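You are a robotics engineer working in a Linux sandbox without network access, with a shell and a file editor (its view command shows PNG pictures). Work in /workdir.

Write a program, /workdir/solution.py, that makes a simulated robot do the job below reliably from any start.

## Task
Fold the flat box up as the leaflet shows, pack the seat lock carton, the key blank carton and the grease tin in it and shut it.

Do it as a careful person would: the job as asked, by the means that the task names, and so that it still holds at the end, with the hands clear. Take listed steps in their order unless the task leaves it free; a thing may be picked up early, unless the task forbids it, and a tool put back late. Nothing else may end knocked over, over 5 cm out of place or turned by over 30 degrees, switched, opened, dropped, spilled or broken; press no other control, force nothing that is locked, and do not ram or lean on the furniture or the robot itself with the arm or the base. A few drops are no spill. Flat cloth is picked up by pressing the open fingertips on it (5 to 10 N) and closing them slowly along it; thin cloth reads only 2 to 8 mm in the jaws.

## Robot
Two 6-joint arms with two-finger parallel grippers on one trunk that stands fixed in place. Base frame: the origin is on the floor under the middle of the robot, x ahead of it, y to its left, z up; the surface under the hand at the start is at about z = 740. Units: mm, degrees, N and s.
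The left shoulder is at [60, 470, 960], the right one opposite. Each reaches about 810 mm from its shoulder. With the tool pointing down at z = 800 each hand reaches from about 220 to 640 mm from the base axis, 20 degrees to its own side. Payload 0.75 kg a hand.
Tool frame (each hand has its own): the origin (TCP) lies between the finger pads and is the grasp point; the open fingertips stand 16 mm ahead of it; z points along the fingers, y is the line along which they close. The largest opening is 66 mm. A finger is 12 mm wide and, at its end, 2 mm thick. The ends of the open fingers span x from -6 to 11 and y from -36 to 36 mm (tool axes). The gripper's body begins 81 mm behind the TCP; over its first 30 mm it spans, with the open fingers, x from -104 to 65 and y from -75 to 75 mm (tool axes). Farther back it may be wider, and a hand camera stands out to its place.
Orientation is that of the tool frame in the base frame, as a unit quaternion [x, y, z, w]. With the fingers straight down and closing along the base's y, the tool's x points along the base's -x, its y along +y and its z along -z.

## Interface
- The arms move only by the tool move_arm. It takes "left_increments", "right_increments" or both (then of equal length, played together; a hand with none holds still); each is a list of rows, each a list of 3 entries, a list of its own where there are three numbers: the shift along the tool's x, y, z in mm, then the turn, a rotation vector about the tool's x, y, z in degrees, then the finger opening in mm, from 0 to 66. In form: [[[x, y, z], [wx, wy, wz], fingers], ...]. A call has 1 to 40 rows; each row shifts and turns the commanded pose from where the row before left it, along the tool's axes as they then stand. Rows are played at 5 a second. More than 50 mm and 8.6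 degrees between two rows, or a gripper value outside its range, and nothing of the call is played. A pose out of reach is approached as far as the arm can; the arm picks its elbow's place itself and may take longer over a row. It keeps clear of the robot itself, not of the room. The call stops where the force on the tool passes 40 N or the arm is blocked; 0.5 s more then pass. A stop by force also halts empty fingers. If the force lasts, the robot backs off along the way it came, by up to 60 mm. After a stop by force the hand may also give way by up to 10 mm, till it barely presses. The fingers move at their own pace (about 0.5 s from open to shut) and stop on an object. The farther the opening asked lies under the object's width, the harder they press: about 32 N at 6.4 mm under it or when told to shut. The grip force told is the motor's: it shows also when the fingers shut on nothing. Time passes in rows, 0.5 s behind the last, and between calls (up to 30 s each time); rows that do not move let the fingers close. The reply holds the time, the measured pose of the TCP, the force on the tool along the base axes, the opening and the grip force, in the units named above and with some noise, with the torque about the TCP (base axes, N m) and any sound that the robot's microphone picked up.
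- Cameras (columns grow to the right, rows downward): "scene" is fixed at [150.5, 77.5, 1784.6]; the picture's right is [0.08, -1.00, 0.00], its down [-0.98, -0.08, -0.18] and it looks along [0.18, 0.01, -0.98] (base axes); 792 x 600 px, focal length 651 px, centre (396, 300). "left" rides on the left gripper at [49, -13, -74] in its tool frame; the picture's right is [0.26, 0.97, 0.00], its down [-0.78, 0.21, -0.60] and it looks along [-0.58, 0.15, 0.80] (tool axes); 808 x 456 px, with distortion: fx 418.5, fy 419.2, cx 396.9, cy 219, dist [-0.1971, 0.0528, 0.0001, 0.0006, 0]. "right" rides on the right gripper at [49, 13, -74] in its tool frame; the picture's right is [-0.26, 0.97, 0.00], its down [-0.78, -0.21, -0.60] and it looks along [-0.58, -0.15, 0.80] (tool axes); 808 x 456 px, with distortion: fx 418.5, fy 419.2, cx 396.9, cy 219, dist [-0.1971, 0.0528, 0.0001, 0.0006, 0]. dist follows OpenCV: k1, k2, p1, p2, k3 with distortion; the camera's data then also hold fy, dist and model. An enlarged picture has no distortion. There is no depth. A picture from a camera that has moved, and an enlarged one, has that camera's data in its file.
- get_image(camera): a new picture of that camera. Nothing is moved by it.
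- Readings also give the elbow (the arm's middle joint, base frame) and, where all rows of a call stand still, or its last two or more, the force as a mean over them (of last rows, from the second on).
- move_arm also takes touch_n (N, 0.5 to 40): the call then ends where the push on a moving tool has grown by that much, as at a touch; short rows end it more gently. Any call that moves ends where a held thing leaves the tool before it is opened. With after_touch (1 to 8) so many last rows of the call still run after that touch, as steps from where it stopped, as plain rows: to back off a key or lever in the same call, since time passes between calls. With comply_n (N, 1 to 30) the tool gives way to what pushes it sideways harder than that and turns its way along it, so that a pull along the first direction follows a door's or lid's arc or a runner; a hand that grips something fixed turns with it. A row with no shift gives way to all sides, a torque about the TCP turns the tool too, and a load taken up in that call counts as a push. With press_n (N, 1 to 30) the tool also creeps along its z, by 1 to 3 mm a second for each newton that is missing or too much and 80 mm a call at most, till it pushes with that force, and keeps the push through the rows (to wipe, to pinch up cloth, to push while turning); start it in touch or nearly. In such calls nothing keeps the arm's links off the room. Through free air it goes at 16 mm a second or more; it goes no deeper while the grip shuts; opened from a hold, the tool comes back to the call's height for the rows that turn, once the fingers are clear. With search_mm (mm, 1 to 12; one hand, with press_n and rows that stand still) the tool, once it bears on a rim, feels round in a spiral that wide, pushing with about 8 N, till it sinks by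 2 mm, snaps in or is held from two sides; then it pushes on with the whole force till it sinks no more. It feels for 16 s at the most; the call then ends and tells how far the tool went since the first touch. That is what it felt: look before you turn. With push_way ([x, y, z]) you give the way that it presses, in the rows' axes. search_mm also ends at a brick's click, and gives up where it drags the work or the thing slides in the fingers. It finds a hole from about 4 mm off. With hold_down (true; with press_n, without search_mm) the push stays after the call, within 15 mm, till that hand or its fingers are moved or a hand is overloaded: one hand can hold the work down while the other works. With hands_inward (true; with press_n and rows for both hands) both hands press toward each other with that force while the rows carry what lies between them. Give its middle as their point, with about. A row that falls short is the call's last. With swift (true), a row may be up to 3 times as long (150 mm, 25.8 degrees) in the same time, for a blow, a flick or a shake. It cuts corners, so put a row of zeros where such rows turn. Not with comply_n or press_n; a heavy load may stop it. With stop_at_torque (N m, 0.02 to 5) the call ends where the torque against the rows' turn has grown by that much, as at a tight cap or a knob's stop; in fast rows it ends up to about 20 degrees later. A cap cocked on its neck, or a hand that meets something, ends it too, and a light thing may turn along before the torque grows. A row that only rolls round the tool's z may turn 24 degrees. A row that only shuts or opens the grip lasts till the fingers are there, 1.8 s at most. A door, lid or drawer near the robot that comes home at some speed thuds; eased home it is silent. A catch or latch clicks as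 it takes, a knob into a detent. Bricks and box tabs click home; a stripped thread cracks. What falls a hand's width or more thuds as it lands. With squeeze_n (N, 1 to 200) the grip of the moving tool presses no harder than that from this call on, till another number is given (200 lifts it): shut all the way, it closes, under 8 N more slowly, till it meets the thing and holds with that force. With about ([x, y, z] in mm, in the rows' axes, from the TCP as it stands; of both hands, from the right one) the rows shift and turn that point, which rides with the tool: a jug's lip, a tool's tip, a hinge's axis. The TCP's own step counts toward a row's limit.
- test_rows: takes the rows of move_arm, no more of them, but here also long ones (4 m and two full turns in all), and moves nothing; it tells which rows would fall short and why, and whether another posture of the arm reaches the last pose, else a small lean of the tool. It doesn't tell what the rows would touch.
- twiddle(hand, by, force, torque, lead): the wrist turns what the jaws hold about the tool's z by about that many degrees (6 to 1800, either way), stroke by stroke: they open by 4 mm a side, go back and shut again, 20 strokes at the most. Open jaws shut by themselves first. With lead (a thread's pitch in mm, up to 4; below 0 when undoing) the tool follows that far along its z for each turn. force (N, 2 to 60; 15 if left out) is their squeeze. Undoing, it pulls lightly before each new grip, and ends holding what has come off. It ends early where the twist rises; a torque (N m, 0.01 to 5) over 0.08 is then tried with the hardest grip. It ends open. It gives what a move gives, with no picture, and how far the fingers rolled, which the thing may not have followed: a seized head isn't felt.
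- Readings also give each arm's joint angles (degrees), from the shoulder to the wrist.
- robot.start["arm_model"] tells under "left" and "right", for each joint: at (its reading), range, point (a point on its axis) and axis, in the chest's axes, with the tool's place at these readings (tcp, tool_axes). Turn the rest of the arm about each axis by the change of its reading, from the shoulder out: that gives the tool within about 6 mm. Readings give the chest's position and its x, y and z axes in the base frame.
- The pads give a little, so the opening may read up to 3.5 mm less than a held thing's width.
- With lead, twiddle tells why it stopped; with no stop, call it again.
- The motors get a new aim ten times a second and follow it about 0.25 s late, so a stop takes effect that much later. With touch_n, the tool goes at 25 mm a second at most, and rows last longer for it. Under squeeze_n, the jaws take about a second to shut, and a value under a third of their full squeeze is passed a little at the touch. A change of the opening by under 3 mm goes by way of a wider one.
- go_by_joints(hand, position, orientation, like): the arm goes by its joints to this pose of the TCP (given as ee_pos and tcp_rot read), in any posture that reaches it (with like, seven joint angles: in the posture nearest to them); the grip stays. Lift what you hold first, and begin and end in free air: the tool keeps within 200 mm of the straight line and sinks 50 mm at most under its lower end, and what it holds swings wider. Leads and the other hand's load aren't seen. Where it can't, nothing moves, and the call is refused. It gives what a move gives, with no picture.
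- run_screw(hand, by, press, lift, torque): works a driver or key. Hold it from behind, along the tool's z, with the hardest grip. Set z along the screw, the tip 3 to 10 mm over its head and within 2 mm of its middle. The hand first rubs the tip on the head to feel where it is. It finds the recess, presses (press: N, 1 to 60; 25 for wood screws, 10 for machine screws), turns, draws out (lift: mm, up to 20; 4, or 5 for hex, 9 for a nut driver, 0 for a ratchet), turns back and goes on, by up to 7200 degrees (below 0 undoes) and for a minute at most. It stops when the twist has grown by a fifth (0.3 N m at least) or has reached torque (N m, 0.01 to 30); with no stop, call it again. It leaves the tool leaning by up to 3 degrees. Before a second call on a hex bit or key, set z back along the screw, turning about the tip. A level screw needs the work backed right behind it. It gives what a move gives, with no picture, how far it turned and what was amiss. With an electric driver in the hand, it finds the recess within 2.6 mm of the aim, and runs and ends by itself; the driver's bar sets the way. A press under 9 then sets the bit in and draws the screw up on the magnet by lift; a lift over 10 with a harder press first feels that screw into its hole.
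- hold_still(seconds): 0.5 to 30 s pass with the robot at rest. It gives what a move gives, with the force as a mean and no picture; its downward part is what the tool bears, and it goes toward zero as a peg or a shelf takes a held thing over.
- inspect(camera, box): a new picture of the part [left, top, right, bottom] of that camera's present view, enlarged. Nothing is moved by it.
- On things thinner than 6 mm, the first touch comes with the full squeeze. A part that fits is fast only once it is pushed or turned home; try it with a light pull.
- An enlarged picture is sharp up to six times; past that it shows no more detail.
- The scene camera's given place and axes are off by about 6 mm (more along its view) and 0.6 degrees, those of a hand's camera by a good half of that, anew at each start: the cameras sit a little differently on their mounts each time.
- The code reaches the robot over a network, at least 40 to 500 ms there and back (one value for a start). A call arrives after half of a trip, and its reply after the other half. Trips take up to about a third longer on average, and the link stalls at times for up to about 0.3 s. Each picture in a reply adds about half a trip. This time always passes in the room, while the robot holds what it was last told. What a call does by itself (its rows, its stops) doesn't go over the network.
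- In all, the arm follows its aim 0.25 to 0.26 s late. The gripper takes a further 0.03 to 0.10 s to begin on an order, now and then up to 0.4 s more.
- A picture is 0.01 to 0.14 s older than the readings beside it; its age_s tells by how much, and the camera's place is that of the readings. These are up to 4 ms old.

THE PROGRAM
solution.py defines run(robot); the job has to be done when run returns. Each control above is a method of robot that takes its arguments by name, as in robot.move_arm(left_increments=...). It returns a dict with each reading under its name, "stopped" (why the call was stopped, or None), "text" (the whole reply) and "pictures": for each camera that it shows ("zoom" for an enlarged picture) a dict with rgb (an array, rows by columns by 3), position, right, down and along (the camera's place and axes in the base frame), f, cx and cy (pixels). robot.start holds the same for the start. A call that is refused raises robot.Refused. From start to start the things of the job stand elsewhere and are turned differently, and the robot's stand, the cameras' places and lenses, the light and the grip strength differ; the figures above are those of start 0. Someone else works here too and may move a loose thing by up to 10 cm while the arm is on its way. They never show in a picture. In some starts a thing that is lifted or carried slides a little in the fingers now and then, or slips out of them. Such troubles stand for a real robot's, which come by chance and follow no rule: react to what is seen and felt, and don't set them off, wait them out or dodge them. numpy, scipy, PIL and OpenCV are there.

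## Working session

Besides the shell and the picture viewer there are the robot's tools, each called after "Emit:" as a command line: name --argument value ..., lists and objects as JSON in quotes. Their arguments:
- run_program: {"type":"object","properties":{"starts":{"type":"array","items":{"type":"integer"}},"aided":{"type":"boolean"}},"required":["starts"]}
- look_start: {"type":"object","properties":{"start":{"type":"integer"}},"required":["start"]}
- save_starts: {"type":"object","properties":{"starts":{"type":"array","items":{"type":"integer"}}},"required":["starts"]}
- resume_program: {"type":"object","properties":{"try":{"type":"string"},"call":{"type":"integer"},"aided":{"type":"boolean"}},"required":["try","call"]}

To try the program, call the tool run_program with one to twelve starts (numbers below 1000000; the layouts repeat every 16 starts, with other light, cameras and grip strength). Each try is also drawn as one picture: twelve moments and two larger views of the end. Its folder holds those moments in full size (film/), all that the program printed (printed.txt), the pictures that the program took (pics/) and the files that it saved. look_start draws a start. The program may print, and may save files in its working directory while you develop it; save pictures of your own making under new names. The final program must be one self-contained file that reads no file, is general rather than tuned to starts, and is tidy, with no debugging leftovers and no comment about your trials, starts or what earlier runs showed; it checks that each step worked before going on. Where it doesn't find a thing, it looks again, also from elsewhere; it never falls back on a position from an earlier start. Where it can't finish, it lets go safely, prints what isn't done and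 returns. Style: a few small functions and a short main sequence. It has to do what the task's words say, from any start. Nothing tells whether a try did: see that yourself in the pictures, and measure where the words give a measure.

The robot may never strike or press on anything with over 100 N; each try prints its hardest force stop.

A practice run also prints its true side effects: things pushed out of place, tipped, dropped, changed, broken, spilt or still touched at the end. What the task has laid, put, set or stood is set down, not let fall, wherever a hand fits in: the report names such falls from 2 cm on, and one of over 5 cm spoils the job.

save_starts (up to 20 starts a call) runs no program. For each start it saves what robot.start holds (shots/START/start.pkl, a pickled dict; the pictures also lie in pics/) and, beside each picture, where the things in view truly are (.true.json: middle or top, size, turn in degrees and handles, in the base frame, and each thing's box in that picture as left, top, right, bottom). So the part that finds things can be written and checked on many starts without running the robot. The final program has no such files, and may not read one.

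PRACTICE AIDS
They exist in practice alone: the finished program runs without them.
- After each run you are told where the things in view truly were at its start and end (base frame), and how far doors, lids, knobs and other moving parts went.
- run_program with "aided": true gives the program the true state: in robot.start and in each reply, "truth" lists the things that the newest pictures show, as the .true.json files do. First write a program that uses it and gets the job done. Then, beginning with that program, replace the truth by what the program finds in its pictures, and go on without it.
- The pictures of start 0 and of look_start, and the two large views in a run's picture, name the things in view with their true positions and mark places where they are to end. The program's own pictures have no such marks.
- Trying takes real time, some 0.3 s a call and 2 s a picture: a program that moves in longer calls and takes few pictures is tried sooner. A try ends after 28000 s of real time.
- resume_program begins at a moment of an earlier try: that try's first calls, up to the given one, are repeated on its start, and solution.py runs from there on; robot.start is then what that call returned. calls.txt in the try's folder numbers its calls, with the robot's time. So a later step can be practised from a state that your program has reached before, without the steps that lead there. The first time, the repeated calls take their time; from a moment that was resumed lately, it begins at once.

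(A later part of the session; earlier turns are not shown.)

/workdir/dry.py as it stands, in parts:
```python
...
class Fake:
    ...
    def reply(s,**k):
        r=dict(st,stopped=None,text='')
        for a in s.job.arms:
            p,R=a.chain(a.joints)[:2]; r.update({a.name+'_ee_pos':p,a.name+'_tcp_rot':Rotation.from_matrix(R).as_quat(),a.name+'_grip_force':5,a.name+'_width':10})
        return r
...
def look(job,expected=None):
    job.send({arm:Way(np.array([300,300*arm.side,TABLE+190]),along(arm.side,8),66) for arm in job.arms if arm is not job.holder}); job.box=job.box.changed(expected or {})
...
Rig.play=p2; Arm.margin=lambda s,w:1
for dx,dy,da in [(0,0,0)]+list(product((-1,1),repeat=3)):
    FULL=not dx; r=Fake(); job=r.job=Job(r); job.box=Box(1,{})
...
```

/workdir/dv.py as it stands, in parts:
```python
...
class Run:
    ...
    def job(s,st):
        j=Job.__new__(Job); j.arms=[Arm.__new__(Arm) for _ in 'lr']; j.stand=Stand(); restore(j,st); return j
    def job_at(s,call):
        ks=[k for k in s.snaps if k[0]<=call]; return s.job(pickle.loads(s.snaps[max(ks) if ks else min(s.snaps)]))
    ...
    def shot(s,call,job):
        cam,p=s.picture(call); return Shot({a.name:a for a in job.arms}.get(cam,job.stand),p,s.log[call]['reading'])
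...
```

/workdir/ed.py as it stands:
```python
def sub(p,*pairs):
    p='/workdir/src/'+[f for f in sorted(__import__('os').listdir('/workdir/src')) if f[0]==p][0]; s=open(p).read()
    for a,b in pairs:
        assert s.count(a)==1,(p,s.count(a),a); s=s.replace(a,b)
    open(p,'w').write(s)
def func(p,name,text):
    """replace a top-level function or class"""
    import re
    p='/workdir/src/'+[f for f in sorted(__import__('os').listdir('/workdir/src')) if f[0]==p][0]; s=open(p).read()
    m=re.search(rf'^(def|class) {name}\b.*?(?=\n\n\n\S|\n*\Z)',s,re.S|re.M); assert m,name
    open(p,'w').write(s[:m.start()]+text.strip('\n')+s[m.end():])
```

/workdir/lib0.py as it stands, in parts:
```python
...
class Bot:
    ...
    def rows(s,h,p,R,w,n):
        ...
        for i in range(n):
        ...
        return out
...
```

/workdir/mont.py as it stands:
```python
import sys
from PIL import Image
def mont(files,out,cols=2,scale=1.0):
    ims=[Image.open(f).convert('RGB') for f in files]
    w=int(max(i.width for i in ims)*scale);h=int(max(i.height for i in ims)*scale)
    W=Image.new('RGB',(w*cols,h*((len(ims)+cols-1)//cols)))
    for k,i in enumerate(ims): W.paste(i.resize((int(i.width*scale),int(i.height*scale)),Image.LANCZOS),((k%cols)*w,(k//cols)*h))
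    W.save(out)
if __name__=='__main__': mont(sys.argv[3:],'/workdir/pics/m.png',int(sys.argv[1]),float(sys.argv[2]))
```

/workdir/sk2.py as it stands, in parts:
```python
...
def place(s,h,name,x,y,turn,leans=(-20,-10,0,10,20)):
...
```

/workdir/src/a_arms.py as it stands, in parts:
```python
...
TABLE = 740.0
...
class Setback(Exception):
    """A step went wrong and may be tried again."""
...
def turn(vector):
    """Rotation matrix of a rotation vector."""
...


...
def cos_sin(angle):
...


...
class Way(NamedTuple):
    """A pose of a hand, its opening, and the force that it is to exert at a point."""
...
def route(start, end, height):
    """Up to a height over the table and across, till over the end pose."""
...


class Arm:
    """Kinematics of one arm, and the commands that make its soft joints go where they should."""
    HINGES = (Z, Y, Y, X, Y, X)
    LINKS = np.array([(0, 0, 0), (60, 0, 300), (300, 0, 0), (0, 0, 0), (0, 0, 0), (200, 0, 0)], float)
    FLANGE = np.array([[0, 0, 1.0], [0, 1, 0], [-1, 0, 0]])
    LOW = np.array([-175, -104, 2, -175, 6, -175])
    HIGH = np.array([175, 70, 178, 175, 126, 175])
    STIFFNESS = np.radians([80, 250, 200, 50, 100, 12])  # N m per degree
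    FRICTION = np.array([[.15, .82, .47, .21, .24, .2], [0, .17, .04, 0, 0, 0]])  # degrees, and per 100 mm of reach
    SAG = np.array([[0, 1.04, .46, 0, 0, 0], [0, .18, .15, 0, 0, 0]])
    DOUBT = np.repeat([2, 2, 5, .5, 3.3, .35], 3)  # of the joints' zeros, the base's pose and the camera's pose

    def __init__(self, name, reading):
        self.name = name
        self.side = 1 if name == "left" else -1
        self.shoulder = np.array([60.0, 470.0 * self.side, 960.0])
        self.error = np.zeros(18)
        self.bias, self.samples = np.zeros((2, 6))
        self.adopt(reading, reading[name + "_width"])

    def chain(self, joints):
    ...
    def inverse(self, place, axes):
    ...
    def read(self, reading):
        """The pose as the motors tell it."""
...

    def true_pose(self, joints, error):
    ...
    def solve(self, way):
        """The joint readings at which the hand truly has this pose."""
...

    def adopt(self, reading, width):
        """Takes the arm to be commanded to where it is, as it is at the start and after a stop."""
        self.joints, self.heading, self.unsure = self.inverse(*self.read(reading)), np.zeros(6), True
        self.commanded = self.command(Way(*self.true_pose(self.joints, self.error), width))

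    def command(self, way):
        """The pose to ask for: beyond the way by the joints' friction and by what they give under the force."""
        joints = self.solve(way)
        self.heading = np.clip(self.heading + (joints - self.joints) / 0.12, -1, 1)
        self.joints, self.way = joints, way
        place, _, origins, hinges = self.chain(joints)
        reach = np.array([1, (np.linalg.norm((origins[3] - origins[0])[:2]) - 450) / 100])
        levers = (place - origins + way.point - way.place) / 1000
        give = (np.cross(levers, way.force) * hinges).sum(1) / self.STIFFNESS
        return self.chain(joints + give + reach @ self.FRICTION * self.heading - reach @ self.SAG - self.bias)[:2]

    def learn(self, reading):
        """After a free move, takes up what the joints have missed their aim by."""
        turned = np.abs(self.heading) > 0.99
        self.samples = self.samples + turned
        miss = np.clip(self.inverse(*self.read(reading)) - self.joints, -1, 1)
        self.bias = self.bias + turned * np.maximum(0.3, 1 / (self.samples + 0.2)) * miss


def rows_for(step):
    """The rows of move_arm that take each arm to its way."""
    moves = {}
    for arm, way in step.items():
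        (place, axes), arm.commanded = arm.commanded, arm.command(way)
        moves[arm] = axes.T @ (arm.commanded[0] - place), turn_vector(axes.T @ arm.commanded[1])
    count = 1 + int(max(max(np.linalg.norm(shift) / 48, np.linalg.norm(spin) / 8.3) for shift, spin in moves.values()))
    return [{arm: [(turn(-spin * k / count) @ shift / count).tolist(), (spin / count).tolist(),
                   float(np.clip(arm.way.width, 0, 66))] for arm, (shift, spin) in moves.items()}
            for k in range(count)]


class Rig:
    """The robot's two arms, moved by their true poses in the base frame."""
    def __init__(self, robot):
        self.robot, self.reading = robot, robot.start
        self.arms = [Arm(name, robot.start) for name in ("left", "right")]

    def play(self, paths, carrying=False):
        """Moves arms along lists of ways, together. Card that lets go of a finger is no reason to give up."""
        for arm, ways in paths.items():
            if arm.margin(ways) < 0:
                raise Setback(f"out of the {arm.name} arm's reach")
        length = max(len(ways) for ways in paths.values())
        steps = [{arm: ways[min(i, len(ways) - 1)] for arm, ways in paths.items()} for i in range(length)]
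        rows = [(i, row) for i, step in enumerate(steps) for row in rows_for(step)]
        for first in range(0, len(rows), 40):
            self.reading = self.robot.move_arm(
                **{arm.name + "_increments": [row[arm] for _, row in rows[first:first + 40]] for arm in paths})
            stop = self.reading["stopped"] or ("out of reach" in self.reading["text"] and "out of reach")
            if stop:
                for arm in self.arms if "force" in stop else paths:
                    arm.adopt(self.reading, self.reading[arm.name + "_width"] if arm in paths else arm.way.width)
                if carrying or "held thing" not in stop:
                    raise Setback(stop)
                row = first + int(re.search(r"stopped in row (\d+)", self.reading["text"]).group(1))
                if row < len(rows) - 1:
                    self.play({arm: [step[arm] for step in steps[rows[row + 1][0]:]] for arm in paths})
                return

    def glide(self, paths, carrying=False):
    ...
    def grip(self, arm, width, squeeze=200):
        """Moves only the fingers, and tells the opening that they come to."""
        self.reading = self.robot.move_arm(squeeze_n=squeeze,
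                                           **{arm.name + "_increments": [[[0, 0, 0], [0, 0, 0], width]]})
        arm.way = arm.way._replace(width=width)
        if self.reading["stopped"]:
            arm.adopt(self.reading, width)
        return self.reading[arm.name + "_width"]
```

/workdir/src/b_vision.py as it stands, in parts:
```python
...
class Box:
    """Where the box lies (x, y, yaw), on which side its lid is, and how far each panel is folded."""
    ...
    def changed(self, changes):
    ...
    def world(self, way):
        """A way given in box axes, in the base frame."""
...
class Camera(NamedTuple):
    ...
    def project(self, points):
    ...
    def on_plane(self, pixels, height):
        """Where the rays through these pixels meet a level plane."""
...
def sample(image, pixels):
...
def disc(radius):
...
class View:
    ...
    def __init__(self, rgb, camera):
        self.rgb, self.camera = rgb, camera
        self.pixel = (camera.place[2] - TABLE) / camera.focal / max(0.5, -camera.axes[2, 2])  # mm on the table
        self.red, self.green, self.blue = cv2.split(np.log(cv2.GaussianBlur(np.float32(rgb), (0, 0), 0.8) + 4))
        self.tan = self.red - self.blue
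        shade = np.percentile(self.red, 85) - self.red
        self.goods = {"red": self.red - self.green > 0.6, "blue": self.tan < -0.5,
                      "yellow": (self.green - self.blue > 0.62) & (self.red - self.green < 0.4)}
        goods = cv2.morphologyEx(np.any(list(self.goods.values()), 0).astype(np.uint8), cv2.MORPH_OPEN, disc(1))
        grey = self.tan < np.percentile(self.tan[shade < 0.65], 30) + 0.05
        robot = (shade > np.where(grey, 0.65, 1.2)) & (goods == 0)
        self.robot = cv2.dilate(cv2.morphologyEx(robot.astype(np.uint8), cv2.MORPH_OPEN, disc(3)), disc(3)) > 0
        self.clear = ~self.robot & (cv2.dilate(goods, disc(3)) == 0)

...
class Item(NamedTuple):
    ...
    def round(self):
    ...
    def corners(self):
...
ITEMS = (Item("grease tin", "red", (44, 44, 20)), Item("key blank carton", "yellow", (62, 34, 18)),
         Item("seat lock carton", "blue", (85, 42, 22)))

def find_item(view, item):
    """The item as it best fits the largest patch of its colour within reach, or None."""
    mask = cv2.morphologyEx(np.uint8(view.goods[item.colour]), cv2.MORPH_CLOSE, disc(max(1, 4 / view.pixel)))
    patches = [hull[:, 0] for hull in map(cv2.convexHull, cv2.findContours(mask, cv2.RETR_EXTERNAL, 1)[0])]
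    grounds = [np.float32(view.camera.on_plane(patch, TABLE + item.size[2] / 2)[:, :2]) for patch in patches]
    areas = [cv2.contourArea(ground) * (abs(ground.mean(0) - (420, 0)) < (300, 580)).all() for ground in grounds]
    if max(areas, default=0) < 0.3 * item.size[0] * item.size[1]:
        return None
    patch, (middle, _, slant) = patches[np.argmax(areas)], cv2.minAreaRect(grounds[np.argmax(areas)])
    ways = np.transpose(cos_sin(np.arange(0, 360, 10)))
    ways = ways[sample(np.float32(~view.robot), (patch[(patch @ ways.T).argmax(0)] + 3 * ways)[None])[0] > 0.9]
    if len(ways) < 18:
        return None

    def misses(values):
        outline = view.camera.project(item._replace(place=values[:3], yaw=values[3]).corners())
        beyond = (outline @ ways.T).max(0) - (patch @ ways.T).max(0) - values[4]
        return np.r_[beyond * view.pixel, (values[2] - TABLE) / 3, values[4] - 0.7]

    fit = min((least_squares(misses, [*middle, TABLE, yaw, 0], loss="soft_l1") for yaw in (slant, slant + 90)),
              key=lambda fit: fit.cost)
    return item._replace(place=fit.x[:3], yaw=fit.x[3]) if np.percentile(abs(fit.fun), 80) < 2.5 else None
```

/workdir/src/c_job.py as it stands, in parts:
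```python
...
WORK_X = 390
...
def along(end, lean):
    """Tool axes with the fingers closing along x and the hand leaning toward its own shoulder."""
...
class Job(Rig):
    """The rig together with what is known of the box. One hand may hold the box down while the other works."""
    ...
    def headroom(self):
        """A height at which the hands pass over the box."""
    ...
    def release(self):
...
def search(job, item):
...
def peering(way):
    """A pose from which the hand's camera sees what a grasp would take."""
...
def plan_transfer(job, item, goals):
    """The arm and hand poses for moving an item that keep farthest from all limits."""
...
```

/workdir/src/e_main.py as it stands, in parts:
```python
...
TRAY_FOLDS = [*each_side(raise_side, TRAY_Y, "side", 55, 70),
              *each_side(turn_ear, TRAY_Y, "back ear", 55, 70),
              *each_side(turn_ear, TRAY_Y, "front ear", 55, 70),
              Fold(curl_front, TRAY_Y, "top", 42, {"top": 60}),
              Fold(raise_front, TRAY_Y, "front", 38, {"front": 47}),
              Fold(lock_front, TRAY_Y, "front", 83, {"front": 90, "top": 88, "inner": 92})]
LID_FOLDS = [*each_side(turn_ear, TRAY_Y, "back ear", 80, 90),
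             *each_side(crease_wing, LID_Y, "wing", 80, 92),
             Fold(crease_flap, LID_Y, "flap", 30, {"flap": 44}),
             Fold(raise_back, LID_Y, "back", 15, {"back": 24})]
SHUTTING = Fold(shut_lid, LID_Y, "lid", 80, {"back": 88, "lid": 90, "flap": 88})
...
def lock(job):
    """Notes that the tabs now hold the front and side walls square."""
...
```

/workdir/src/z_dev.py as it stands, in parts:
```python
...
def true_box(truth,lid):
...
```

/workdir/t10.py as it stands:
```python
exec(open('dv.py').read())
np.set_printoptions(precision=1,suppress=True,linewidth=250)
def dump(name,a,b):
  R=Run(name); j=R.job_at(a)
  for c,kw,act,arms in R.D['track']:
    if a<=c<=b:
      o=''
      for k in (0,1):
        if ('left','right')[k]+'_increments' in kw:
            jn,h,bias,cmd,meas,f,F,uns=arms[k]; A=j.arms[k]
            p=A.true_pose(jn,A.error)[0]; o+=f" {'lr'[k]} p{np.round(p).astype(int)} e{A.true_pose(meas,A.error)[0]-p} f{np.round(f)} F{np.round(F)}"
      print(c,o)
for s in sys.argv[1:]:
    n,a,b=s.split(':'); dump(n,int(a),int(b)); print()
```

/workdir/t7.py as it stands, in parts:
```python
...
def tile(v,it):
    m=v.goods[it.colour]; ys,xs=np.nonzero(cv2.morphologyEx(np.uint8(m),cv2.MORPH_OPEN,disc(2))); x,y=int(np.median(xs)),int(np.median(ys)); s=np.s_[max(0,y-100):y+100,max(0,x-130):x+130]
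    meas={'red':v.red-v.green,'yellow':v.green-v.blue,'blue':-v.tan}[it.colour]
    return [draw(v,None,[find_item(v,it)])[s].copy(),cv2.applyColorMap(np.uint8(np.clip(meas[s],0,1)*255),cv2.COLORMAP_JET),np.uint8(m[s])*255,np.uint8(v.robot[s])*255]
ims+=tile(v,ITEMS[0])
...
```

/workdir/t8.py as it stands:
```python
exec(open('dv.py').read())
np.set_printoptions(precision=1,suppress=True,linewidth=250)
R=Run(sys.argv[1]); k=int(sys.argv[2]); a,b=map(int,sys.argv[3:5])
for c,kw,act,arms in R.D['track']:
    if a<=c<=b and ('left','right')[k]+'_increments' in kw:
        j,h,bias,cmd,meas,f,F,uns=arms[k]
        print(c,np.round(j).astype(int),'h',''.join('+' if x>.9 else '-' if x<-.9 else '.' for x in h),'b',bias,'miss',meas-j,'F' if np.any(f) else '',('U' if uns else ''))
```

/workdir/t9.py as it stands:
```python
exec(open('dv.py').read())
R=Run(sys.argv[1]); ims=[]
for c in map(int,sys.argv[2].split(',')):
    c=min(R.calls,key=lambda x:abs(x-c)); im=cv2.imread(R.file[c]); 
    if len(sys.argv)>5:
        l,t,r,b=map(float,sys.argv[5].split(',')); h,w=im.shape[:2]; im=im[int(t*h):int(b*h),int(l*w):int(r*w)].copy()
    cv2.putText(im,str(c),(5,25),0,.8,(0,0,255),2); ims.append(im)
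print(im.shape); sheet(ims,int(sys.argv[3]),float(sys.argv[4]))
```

```bash
cd /workdir; cat > dry3.py <<'E'
exec(open('dry.py').read().split('for dx,dy,da in')[0]); FULL=False
LOW={}
def p3(job,paths,carrying=False):
    for a,w in paths.items():
        for x in w:
            for k,P in world(*x[:3]).items():
                Q=np.vstack([P]+[P[i]+(P-P[i])*t for i in range(len(P)) for t in (.2,.4,.5,.6,.8)]); Q=(Q-job.box.origin)@job.box.axes; Q=Q[Q[:,2]<30]
                if len(Q): LOW.setdefault(ACT,[]).append(Q)
        a.way=w[-1]
Rig.play=p3; Rig.glide=p3; Rig.resume=lambda s,a:None
r=Fake(); job=r.job=Job(r); job.box=Box(1,{}); job.reading=r.reply()
for step in TRAY_FOLDS+[None]+LID_FOLDS+[SHUTTING]:
    if not step: lock(job); continue
    ACT=step.action.__name__+" "+step.panel+str(len(job.locked))
    job.box=job.box.changed(dict(x=WORK_X,y=step.y,yaw=0)); job.look(); step.action(job,step.panel); job.release(); job.box=job.box.changed(step.expected)
    Q=np.vstack(LOW.get(ACT,[np.zeros((1,3))])); print(f'{ACT:28}',Q.min(0)[:2].round(),Q.max(0)[:2].round())
E
python3 dry3.py; python3 mont.py 4 0.42 shots/{2,3,5,7,12,13,14,15}/pics/*scene.png 2>&1 | tail -1
```

```text
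raise_side far side0         [-57. -23.] [157.  55.]
raise_side near side0        [-154.  -47.] [66. 24.]
turn_ear far back ear0       [-12. -78.] [140. 121.]
turn_ear near back ear0      [-140.  -78.] [ 21. 121.]
turn_ear far front ear0      [ -12. -121.] [140.  78.]
turn_ear near front ear0     [-140. -121.] [21. 78.]
curl_front top0              [ -19. -309.] [32. 46.]
raise_front front0           [ -12. -189.] [21. 74.]
lock_front front0            [-31. -85.] [ 38. 146.]
turn_ear far back ear7       [36. 18.] [ 64. 108.]
turn_ear near back ear7      [-64.  18.] [-36. 108.]
crease_wing far wing7        [-50. 131.] [145. 225.]
crease_wing near wing7       [-142.  131.] [ 62. 215.]
crease_flap flap7            [-12. 115.] [ 21. 306.]
raise_back back7             [-19. -12.] [ 27. 381.]
shut_lid lid7                [-26.  79.] [ 26. 333.]
```

View /workdir/pics/m.png

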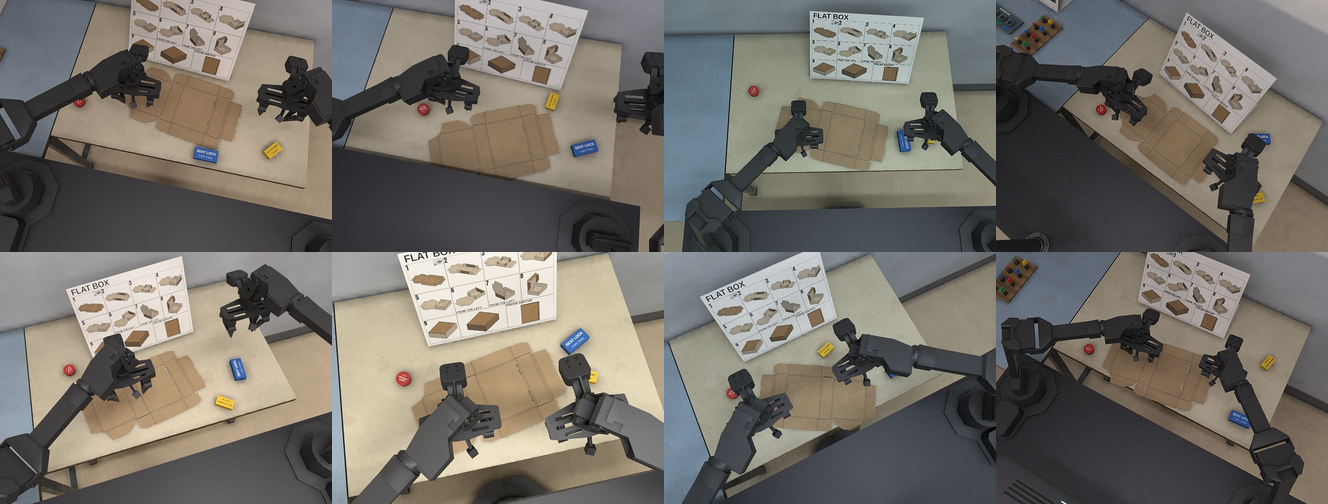

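```bash
cd /workdir; python3 t10.py 058_start5:549:556 | sed 's/\[ */[/g; s/  */ /g'; python3 t8.py 058_start5 0 544 556| sed 's/\[ */[/g; s/  */ /g'; cat > t11.py <<'E'
exec(open('dv.py').read())
np.set_printoptions(precision=1,suppress=True,linewidth=250)
R=Run('058_start5'); j=R.job(R.log['look',543][0]); j.box=R.job_at(552).box
item=ITEMS[0]._replace(place=np.array([661.9,400.8,740]),yaw=10)
goals=[item._replace(place=np.array(p),yaw=0) for p in ([427.8,-45.8,742.8],[355.8,-46.1,742.8])]
j.arms[0].way=Way(np.array([300,300,930.]),along(1,8),66)
arm,s,e=plan_transfer(j,item,goals); print(arm.name,s.place,s.axes[:,2],s.axes[:,1],arm.solve(s),arm.solve(peering(s)),arm.solve(e))
for w in route(arm.way,peering(s),j.headroom()): print(w.place,arm.solve(w))
E
python3 t11.py | sed 's/\[ */[/g; s/  */ /g'
```

```text
550 l p[680 416 895] e[-0.3 -5.2 3. ] f[0. 0. 0.] F[-10. 1. 1.]
551 l p[330 470 1130] e[321.8 -52.1 -279.7] f[0. 0. 0.] F[8. -1. -4.] r p[330 -470 1130] e[-27.9 156.4 -183. ] f[0. 0. 0.] F[0. 1. 4.]
552 l p[650 414 910] e[-1.8 -0.3 5. ] f[0. 0. 0.] F[-6. 1. -2.]
553 l p[330 470 1130] e[-5.3 11.8 6.5] f[0. 0. 0.] F[8. 0. 3.] r p[330 -470 1130] e[-1. 2.1 -4.6] f[0. 0. 0.] F[-6. 0. -5.]

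544 [0 -16 93 0 100 92] h ++-+++ b [1.2 -1.8 1.3 -0.7 -1.2 1.5] miss [1.6 -0.3 0.6 -0.6 -0.2 0.6] 
546 [-31 -10 127 -8 56 65] h -++--- b [1.5 -1.9 1.5 -0.9 -1.3 1.7] miss [-0.4 0.1 -0.1 0.8 -0.4 -0.9] 
550 [-7 66 11 6 91 146] h ++-+++ b [1.4 -1.8 1.5 -0.6 -1.4 1.4] miss [-0.3 -3.6 6.7 -0.6 -3.6 -1.6] 
551 [0 -16 93 0 100 92] h +-+-+- b [1.3 -2.1 1.8 -0.8 -1.7 1.1] miss [-7. 75.4 -60.5 5.6 -15.4 48.1] 
552 [-8 65 11 6 101 141] h -+-+++ b [1.3 -2.1 1.8 -0.8 -1.7 1.1] miss [-0. -6.3 11.6 -0.2 -6. -0.1] U
553 [0 -16 93 0 100 92] h +-+-+- b [1.3 -2.1 1.8 -0.8 -1.7 1.1] miss [3.2 -1.9 0.5 -0.9 -0.6 3.5] UTraceback (most recent call last):
  File "/workdir/t11.py", line 3, in <module>
    R=Run('058_start5'); j=R.job(R.log['look',543][0]); j.box=R.job_at(552).box
                                 ~~~~~^^^^^^^^^^^^
KeyError: ('look', 543)
```

```bash
cd /workdir; cat > t12.py <<'E'
exec(open('dv.py').read())
for name in sys.argv[1:]:
    R=Run(name); last={}
    for c in R.calls:
        for t in R.log[c].get('truth',[]):
            if t['name'].startswith('flat box '): continue
            p=np.array(t.get('centre') or t.get('top'))
            if t['name'] not in last or np.linalg.norm(p-last[t['name']][0])>(3 if 'box' not in t['name'] else 25): print(name,t['name'],last.get(t['name'],(0,0))[1],c,p,t.get('yaw'))
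            last[t['name']]=p,c
E
python3 t12.py 058_start4; grep -n 'slide\|drag' runs/058_start4/printed.txt | head -3
```

```text
058_start4 flat box 0 4 [469.  28. 741.] 172.0
058_start4 seat lock carton 0 4 [ 511. -390.  751.] 124.0
058_start4 key blank carton 0 4 [ 296. -505.  749.] -92.0
058_start4 grease tin 0 4 [436. 266. 750.] 140.0
058_start4 box leaflet 0 30 [ 704. -213.  873.] -92.0
058_start4 flat box 57 65 [405.  -7. 742.] 176.0
058_start4 grease tin 219 223 [434. 237. 750.] 141.0
058_start4 grease tin 334 344 [561. 255. 750.] 141.0
058_start4 flat box 365 373 [388. 116. 742.] -180.0
058_start4 flat box 517 525 [386.  31. 741.] 180.0
058_start4 grease tin 536 546 [418.  44. 753.] 140.0
058_start4 key blank carton 555 565 [350.  44. 752.] 0.0
8:  slide 57 [471.8  26.9] -8 -> [390. -10.] 0
11:  slide 73 [407.1  -8.4] -4 -> [390. -10.] 0
94:  drag 365 [401.3 -19. ] -5 -> [390. 115.] 0
```

```bash
cd /workdir; grep -n '==\|look 2[012]' runs/058_start4/printed.txt | sed -n '6,14p' | cut -c1-120; python3 t10.py 058_start4:219:224 | sed 's/\[ */[/g; s/  */ /g'; python3 t9.py 058_start4 219,223 2 0.8
```

```text
36:== 189 turn_ear near front ear
39:  look 205  (394,-16,-3.7) err(2.8,-1.4,-0.0) FBE74 NFE72/76 NBE72
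40:== 205 curl_front top
43:  look 211 hold (394,-16,-3.8) err(2.7,-1.5,0.1) FS64 FFE70 FBE74 NS66 NFE72 NBE72
53:== 234 raise_front front
57:== 251 lock_front front
79:== 297 turn_ear far back ear
83:== 313 turn_ear near back ear
87:== 329 crease_wing far wing
220 l p[412 178 870] e[1.5 0.6 0.3] f[0. 0. 0.] F[2. -1. 3.]
221 l p[412 178 762] e[3.5 0.6 -1.1] f[0. 0. 0.] F[-7. 3. 6.]
222 l p[408 122 785] e[0.6 2.1 -2.1] f[-0. -4. 3.] F[-0. 6. -8.] r p[404 57 754] e[1.2 -0.2 -0.2] f[0. 2. -15.] F[-7. -8. 19.]
224 l p[406 89 794] e[0.4 1.4 -1.3] f[-0. -3. -2.] F[-7. 9. 5.] r p[404 57 754] e[1.2 -0.2 -0.2] f[0. 2. -15.] F[-0. -1. 17.]

(600, 792, 3)
```

View /workdir/pics/m.png

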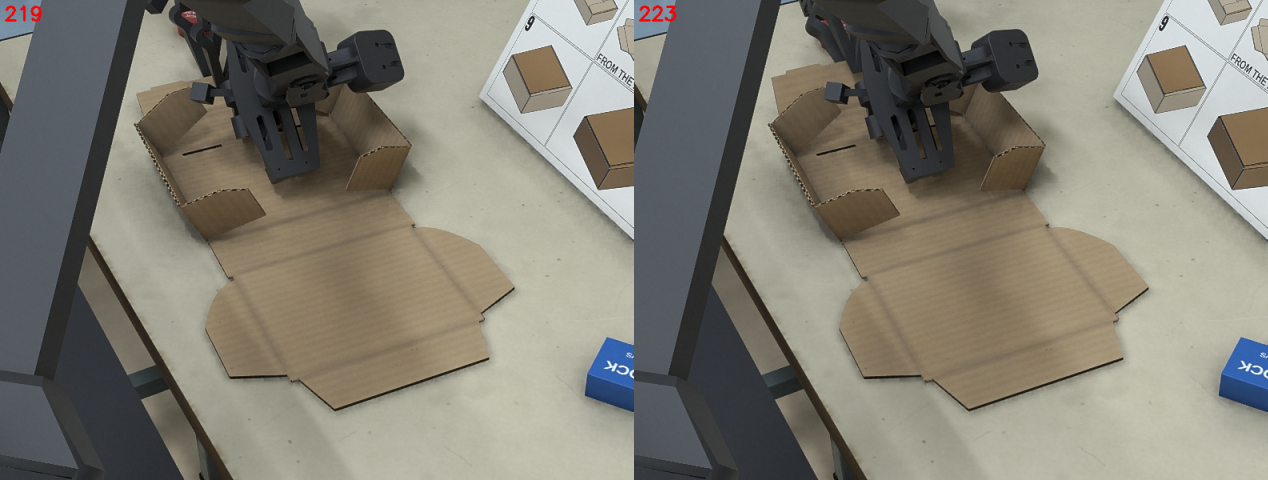

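```bash
cd /workdir; cat > t13.py <<'E'
exec(open('dv.py').read())
np.set_printoptions(precision=2,suppress=True,linewidth=250)
for name,end in (('058_start0',282),('058_start3',147),('058_start4',279),('058_start5',305)):
  R=Run(name); M=[];B=[]
  for c,kw,act,arms in R.D['track']:
    for k in (0,1):
      if 8<c<end and ('left','right')[k]+'_increments' in kw:
        j,h,bias,cmd,meas,f,F,uns=arms[k]
        if not np.any(f): M.append(meas-j); B.append(bias)
  M=np.array(M); print(name,len(M),'sd',M.std(0),'p99',np.percentile(abs(M),99,axis=0),'max',abs(M).max(0),'bias',np.mean(B,0),np.std(B,0))
E
python3 t13.py
```

```text
058_start0 138 sd [0.18 0.28 0.39 0.28 0.31 0.36] p99 [0.51 0.77 1.33 0.92 0.92 0.91] max [0.76 1.16 1.95 1.12 1.42 1.13] bias [ 0.1  -0.2   0.37 -0.06 -0.1   0.04] [0.11 0.15 0.23 0.11 0.18 0.2 ]
058_start3 85 sd [0.26 0.3  0.42 0.2  0.29 0.31] p99 [0.74 0.64 1.06 0.52 0.64 0.72] max [0.79 0.68 1.33 0.54 0.7  0.82] bias [ 0.07 -0.03  0.16 -0.04 -0.03  0.03] [0.12 0.17 0.21 0.17 0.13 0.14]
058_start4 132 sd [0.18 0.24 0.33 0.35 0.25 0.43] p99 [0.43 0.66 0.91 1.03 0.64 1.16] max [0.44 0.91 1.03 1.72 0.71 2.05] bias [ 0.   -0.14  0.21 -0.08 -0.01  0.14] [0.1  0.29 0.37 0.23 0.2  0.18]
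058_start5 147 sd [0.12 0.56 0.89 0.34 0.52 0.42] p99 [0.35 3.47 4.99 1.09 2.78 1.26] max [0.43 3.95 7.06 1.23 3.63 1.46] bias [-0.01  0.02  0.05 -0.02  0.03  0.01] [0.08 0.16 0.22 0.19 0.15 0.18]
```

```bash
cd /workdir; cat > p1.py <<'E'
from ed import *
sub('a',
("LOW = np.array([-175, -104, 2, -175, 6, -175])","LOW = np.array([-175, -104, 32, -175, 6, -175])"),
("        self.adopt(reading, reading[name + \"_width\"])\n","        self.adopt(reading)\n"),
('''    def adopt(self, reading, width):''','''    def adopt(self, reading):'''),
('''        self.commanded = self.command(Way(*self.true_pose(self.joints, self.error), width))
''','''        self.opening = reading[self.name + "_width"]
        self.commanded = self.command(Way(*self.true_pose(self.joints, self.error), self.opening))
'''),
('''        self.joints, self.way = joints, way
''','''        self.joints, self.way = joints, way
        change = way.width - self.opening
        if abs(change) > 1.8:  # a step of under 3 mm would go by way of a wider opening
            self.opening = float(np.clip(self.opening + np.sign(change) * max(3.1, abs(change)), 0, 66))
'''),
('''        turned = np.abs(self.heading) > 0.99
        self.samples = self.samples + turned
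        miss = np.clip(self.inverse(*self.read(reading)) - self.joints, -1, 1)
        self.bias = self.bias + turned * np.maximum(0.3, 1 / (self.samples + 0.2)) * miss
''','''        miss = self.inverse(*self.read(reading)) - self.joints
        self.unsure |= np.abs(miss).max() > 2
        turned = (np.abs(self.heading) > 0.99) & (not self.unsure)
        self.samples = self.samples + turned
        self.bias = self.bias + turned * np.maximum(0.3, 1 / (self.samples + 0.2)) * np.clip(miss, -1, 1)
'''),
('''    return [{arm: [(turn(-spin * k / count) @ shift / count).tolist(), (spin / count).tolist(),
                   float(np.clip(arm.way.width, 0, 66))] for arm, (shift, spin) in moves.items()}
            for k in range(count)]''','''    return [{arm: [(turn(-spin * k / count) @ shift / count).tolist(), (spin / count).tolist(), arm.opening]
             for arm, (shift, spin) in moves.items()} for k in range(count)]'''),
('''        self.arms = [Arm(name, robot.start) for name in ("left", "right")]
''','''        self.arms = [Arm(name, robot.start) for name in ("left", "right")]
        self.clicks = 0

    def send_rows(self, rows, **options):
        """Plays rows for some arms. Tells why they were stopped; both arms are then commanded to where they are."""
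        increments = {arm.name + "_increments": [row[arm] for row in rows] for arm in rows[0]}
        self.reading = self.robot.move_arm(**increments, **options)
        self.clicks += "".join(re.findall("heard: .*", self.reading["text"])).count("click")
        stop = self.reading["stopped"] or ("out of reach" in self.reading["text"] and "out of reach")
        for arm in self.arms if stop else ():
            arm.adopt(self.reading)
        return stop
'''),
('''            self.reading = self.robot.move_arm(
                **{arm.name + "_increments": [row[arm] for _, row in rows[first:first + 40]] for arm in paths})
            stop = self.reading["stopped"] or ("out of reach" in self.reading["text"] and "out of reach")
            if stop:
                for arm in self.arms if "force" in stop else paths:
                    arm.adopt(self.reading, self.reading[arm.name + "_width"] if arm in paths else arm.way.width)
                if carrying or "held thing" not in stop:
                    raise Setback(stop)
                row = first + int(re.search(r"stopped in row (\\d+)", self.reading["text"]).group(1))
                if row < len(rows) - 1:
                    self.play({arm: [step[arm] for step in steps[rows[row + 1][0]:]] for arm in paths})
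                return
''','''            ends = {arm: arm.way for arm in self.arms}
            stop = self.send_rows([row for _, row in rows[first:first + 40]])
            if stop and (carrying or "held thing" not in stop):
                raise Setback(stop)
            if stop:
                row = first + int(re.search(r"stopped in row (\\d+)", self.reading["text"]).group(1))
                rest = steps[rows[min(row, len(rows) - 1)][0]:]
                return self.play({arm: [step.get(arm, ends[arm]) for step in rest] for arm in self.arms})
'''),
('''        self.reading = self.robot.move_arm(squeeze_n=squeeze,
                                           **{arm.name + "_increments": [[[0, 0, 0], [0, 0, 0], width]]})
        arm.way = arm.way._replace(width=width)
        if self.reading["stopped"]:
            arm.adopt(self.reading, width)
''','''        arm.way, arm.opening = arm.way._replace(width=width), width
        self.send_rows([{arm: [[0, 0, 0], [0, 0, 0], width]}], squeeze_n=squeeze)
'''))
E
python3 p1.py; grep -h -o 'stopped in row [0-9]* of [0-9]*\|stopped in row [0-9]*' runs/05*/printed.txt | sort | uniq -c | head
```

```text
      5 stopped in row 2
      8 stopped in row 3
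      5 stopped in row 4
      6 stopped in row 6
```

```bash
cd /workdir; cat > p2.py <<'E'
from ed import *
func('b','find_item','''
def find_item(view, item):
    """The item as it best fits the largest patch of its colour within reach, or None."""
    mask = cv2.morphologyEx(np.uint8(view.goods[item.colour]), cv2.MORPH_OPEN, disc(0.7 / view.pixel))
    mask = cv2.morphologyEx(mask, cv2.MORPH_CLOSE, disc(max(1, 7 / view.pixel)))
    patches = [hull[:, 0] for hull in map(cv2.convexHull, cv2.findContours(mask, cv2.RETR_EXTERNAL, 1)[0])]
    grounds = [np.float32(view.camera.on_plane(patch, TABLE + item.size[2] / 2)[:, :2]) for patch in patches]
    areas = [cv2.contourArea(ground) * (abs(ground.mean(0) - (450, 0)) < (330, 640)).all() for ground in grounds]
    if max(areas, default=0) < 0.3 * item.size[0] * item.size[1]:
        return None
    patch, (middle, _, slant) = patches[np.argmax(areas)], cv2.minAreaRect(grounds[np.argmax(areas)])
    ways = np.transpose(cos_sin(np.arange(0, 360, 10)))
    hidden = sample(np.float32(view.robot), (patch[(patch @ ways.T).argmax(0)] + 3 * ways)[None])[0]

    def beyond(values):
        outline = view.camera.project(item._replace(place=values[:3], yaw=values[3]).corners())
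        return ((outline @ ways.T).max(0) - (patch @ ways.T).max(0) - values[4]) * view.pixel

    def misses(values):
        """Glare and whatever lies in front take away from the patch, so it may fall short of the outline."""
        gaps = beyond(values)
        gaps = np.where(gaps > 0, np.arctan(gaps) * (1 - 0.6 * hidden), gaps)
        return np.r_[gaps, (values[2] - TABLE) / 3, values[4] - 0.7]

    fit = min((least_squares(misses, [*middle, TABLE, yaw, 0], loss="soft_l1") for yaw in (slant, slant + 90)),
              key=lambda fit: fit.cost)
    agrees = np.mean(abs(beyond(fit.x)) < 1 + view.pixel) > 0.55 and beyond(fit.x).min() > -5
    return item._replace(place=fit.x[:3], yaw=fit.x[3]) if agrees else None
''')
sub('b',('"red": self.red - self.green > 0.6','"red": self.red - self.green > 0.55'))
E
python3 p2.py; cat > t14.py <<'E'
exec(open('dv.py').read())
np.set_printoptions(precision=1,suppress=True,linewidth=250)
def check(tag,v,truth,g):
    T={t['name']:t for t in truth}; o=''
    for it in ITEMS:
        f=find_item(v,it); t=T.get(it.name)
        if t and f:
            e=f.place-t['centre']+[0,0,it.size[2]/2]-g; da=0 if it.round else (f.yaw-t['yaw']+90)%180-90
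            E.append((tag[1],*e,da)); 
            if np.hypot(*e[:2])>(3.5 if tag[1]!='scene' else 6) or abs(da)>5: o+=f' {it.colour}{e} {da:.0f}'
        elif t: o+=f' {it.colour}-'; N.append(tag)
        elif f: o+=f' {it.colour} ghost{f.place}'
    return o
for name in sys.argv[1:]:
    R=Run(name); E=[];N=[]; j=R.job_at(60); T=true_box(R.log[max(c for c in R.calls if c<=52 and 'zoom' in R.log[c]['pictures'])]['truth'],1); g=j.box.origin-[T['x'],T['y'],740]
    for c in R.calls:
        cam=list(R.log[c]['pictures'])[0]
        if c<52 or cam=='zoom': continue
        v=R.shot(c,j)
        if cam!='scene' and v.camera.place[2]>985: continue
        o=check((c,cam),v,R.log[c]['truth'],g)
        if o: print(name,c,cam,o)
    print(name,len(E),'missed',len(N),np.std([e[1:] for e in E],0))
E
python3 t14.py 058_start0 058_start3 058_start4 058_start5 | cut -c1-140
```

```text
058_start0 56 right  red- blue-
058_start0 66 right  red-
058_start0 410 right  red- blue-
058_start0 420 right  red- blue-
058_start0 425 right  red- yellow-
058_start0 435 right  red- yellow[ 9.7  0.8 -6.9] 1
058_start0 558 left  red- yellow- blue-
058_start0 568 left  red- yellow- blue-
058_start0 578 left  yellow- blue-
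058_start0 588 left  yellow- blue-
058_start0 598 left  yellow- blue-
058_start0 53 missed 22 [2.3 0.7 1.4 0.8]
058_start3 56 left  yellow- blue-
058_start3 66 left  yellow- blue-
058_start3 71 right  red- blue-
058_start3 81 right  red- blue-
058_start3 34 missed 8 [0.7 0.4 0.8 1.2]
058_start4 334 left  yellow- blue-
058_start4 344 left  yellow- blue-
058_start4 349 left  yellow- blue-
058_start4 359 left  yellow- blue-
058_start4 536 left  yellow- blue-
058_start4 546 left  yellow- blue-
058_start4 548 scene  red[ 2.3  7.3 -3.1] 0
058_start4 555 right  red- blue-
058_start4 565 right  blue-
058_start4 567 scene  red[ 2.4  6.7 -3.2] 0 yellow[ 4.4  8.4 -3.7] -2
058_start4 574 left  blue-
058_start4 577 left  red- blue-
058_start4 580 scene  red[ 2.4  6.6 -3.2] 0 yellow[ 4.5  8.6 -3.7] -2
058_start4 587 left  blue-
058_start4 590 left  red- blue-
058_start4 593 scene  red[ 2.4  6.7 -3.2] 0 yellow[ 4.4  8.4 -3.7] -2
058_start4 600 left  blue-
058_start4 603 left  red- blue-
058_start4 606 scene  red[ 2.4  6.7 -3.2] 0 yellow[ 4.4  8.4 -3.7] -2
058_start4 613 left  blue-
058_start4 616 left  red- blue-
058_start4 60 missed 27 [1.3 2.8 1.2 0.7]
058_start5 64 left  red- yellow[  4.2 -14.3  -1.1] -2 blue[  3.4 -11.2  -0.7] 4
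058_start5 68 left  red- yellow[ 2.2 -9.  -1.3] -2 blue-
058_start5 70 left  red- yellow- blue-
058_start5 74 left  red- yellow- blue-
058_start5 87 right  red[-0.5  6.9 -0.8] 0 yellow- blue-
058_start5 91 right  red[-1.3  4.5 -0.7] 0 yellow- blue-
058_start5 93 right  red- yellow- blue-
058_start5 97 right  red- yellow[ 3.9 -2.5 -0.7] -1 blue-
058_start5 105 right  red- yellow- blue[ 4.3  0.3 -3.3] 1
058_start5 115 right  red- yellow-
058_start5 382 right  red- yellow-
058_start5 392 right  red- yellow-
058_start5 43 missed 26 [2.1 3.5 0.8 0.9]
```

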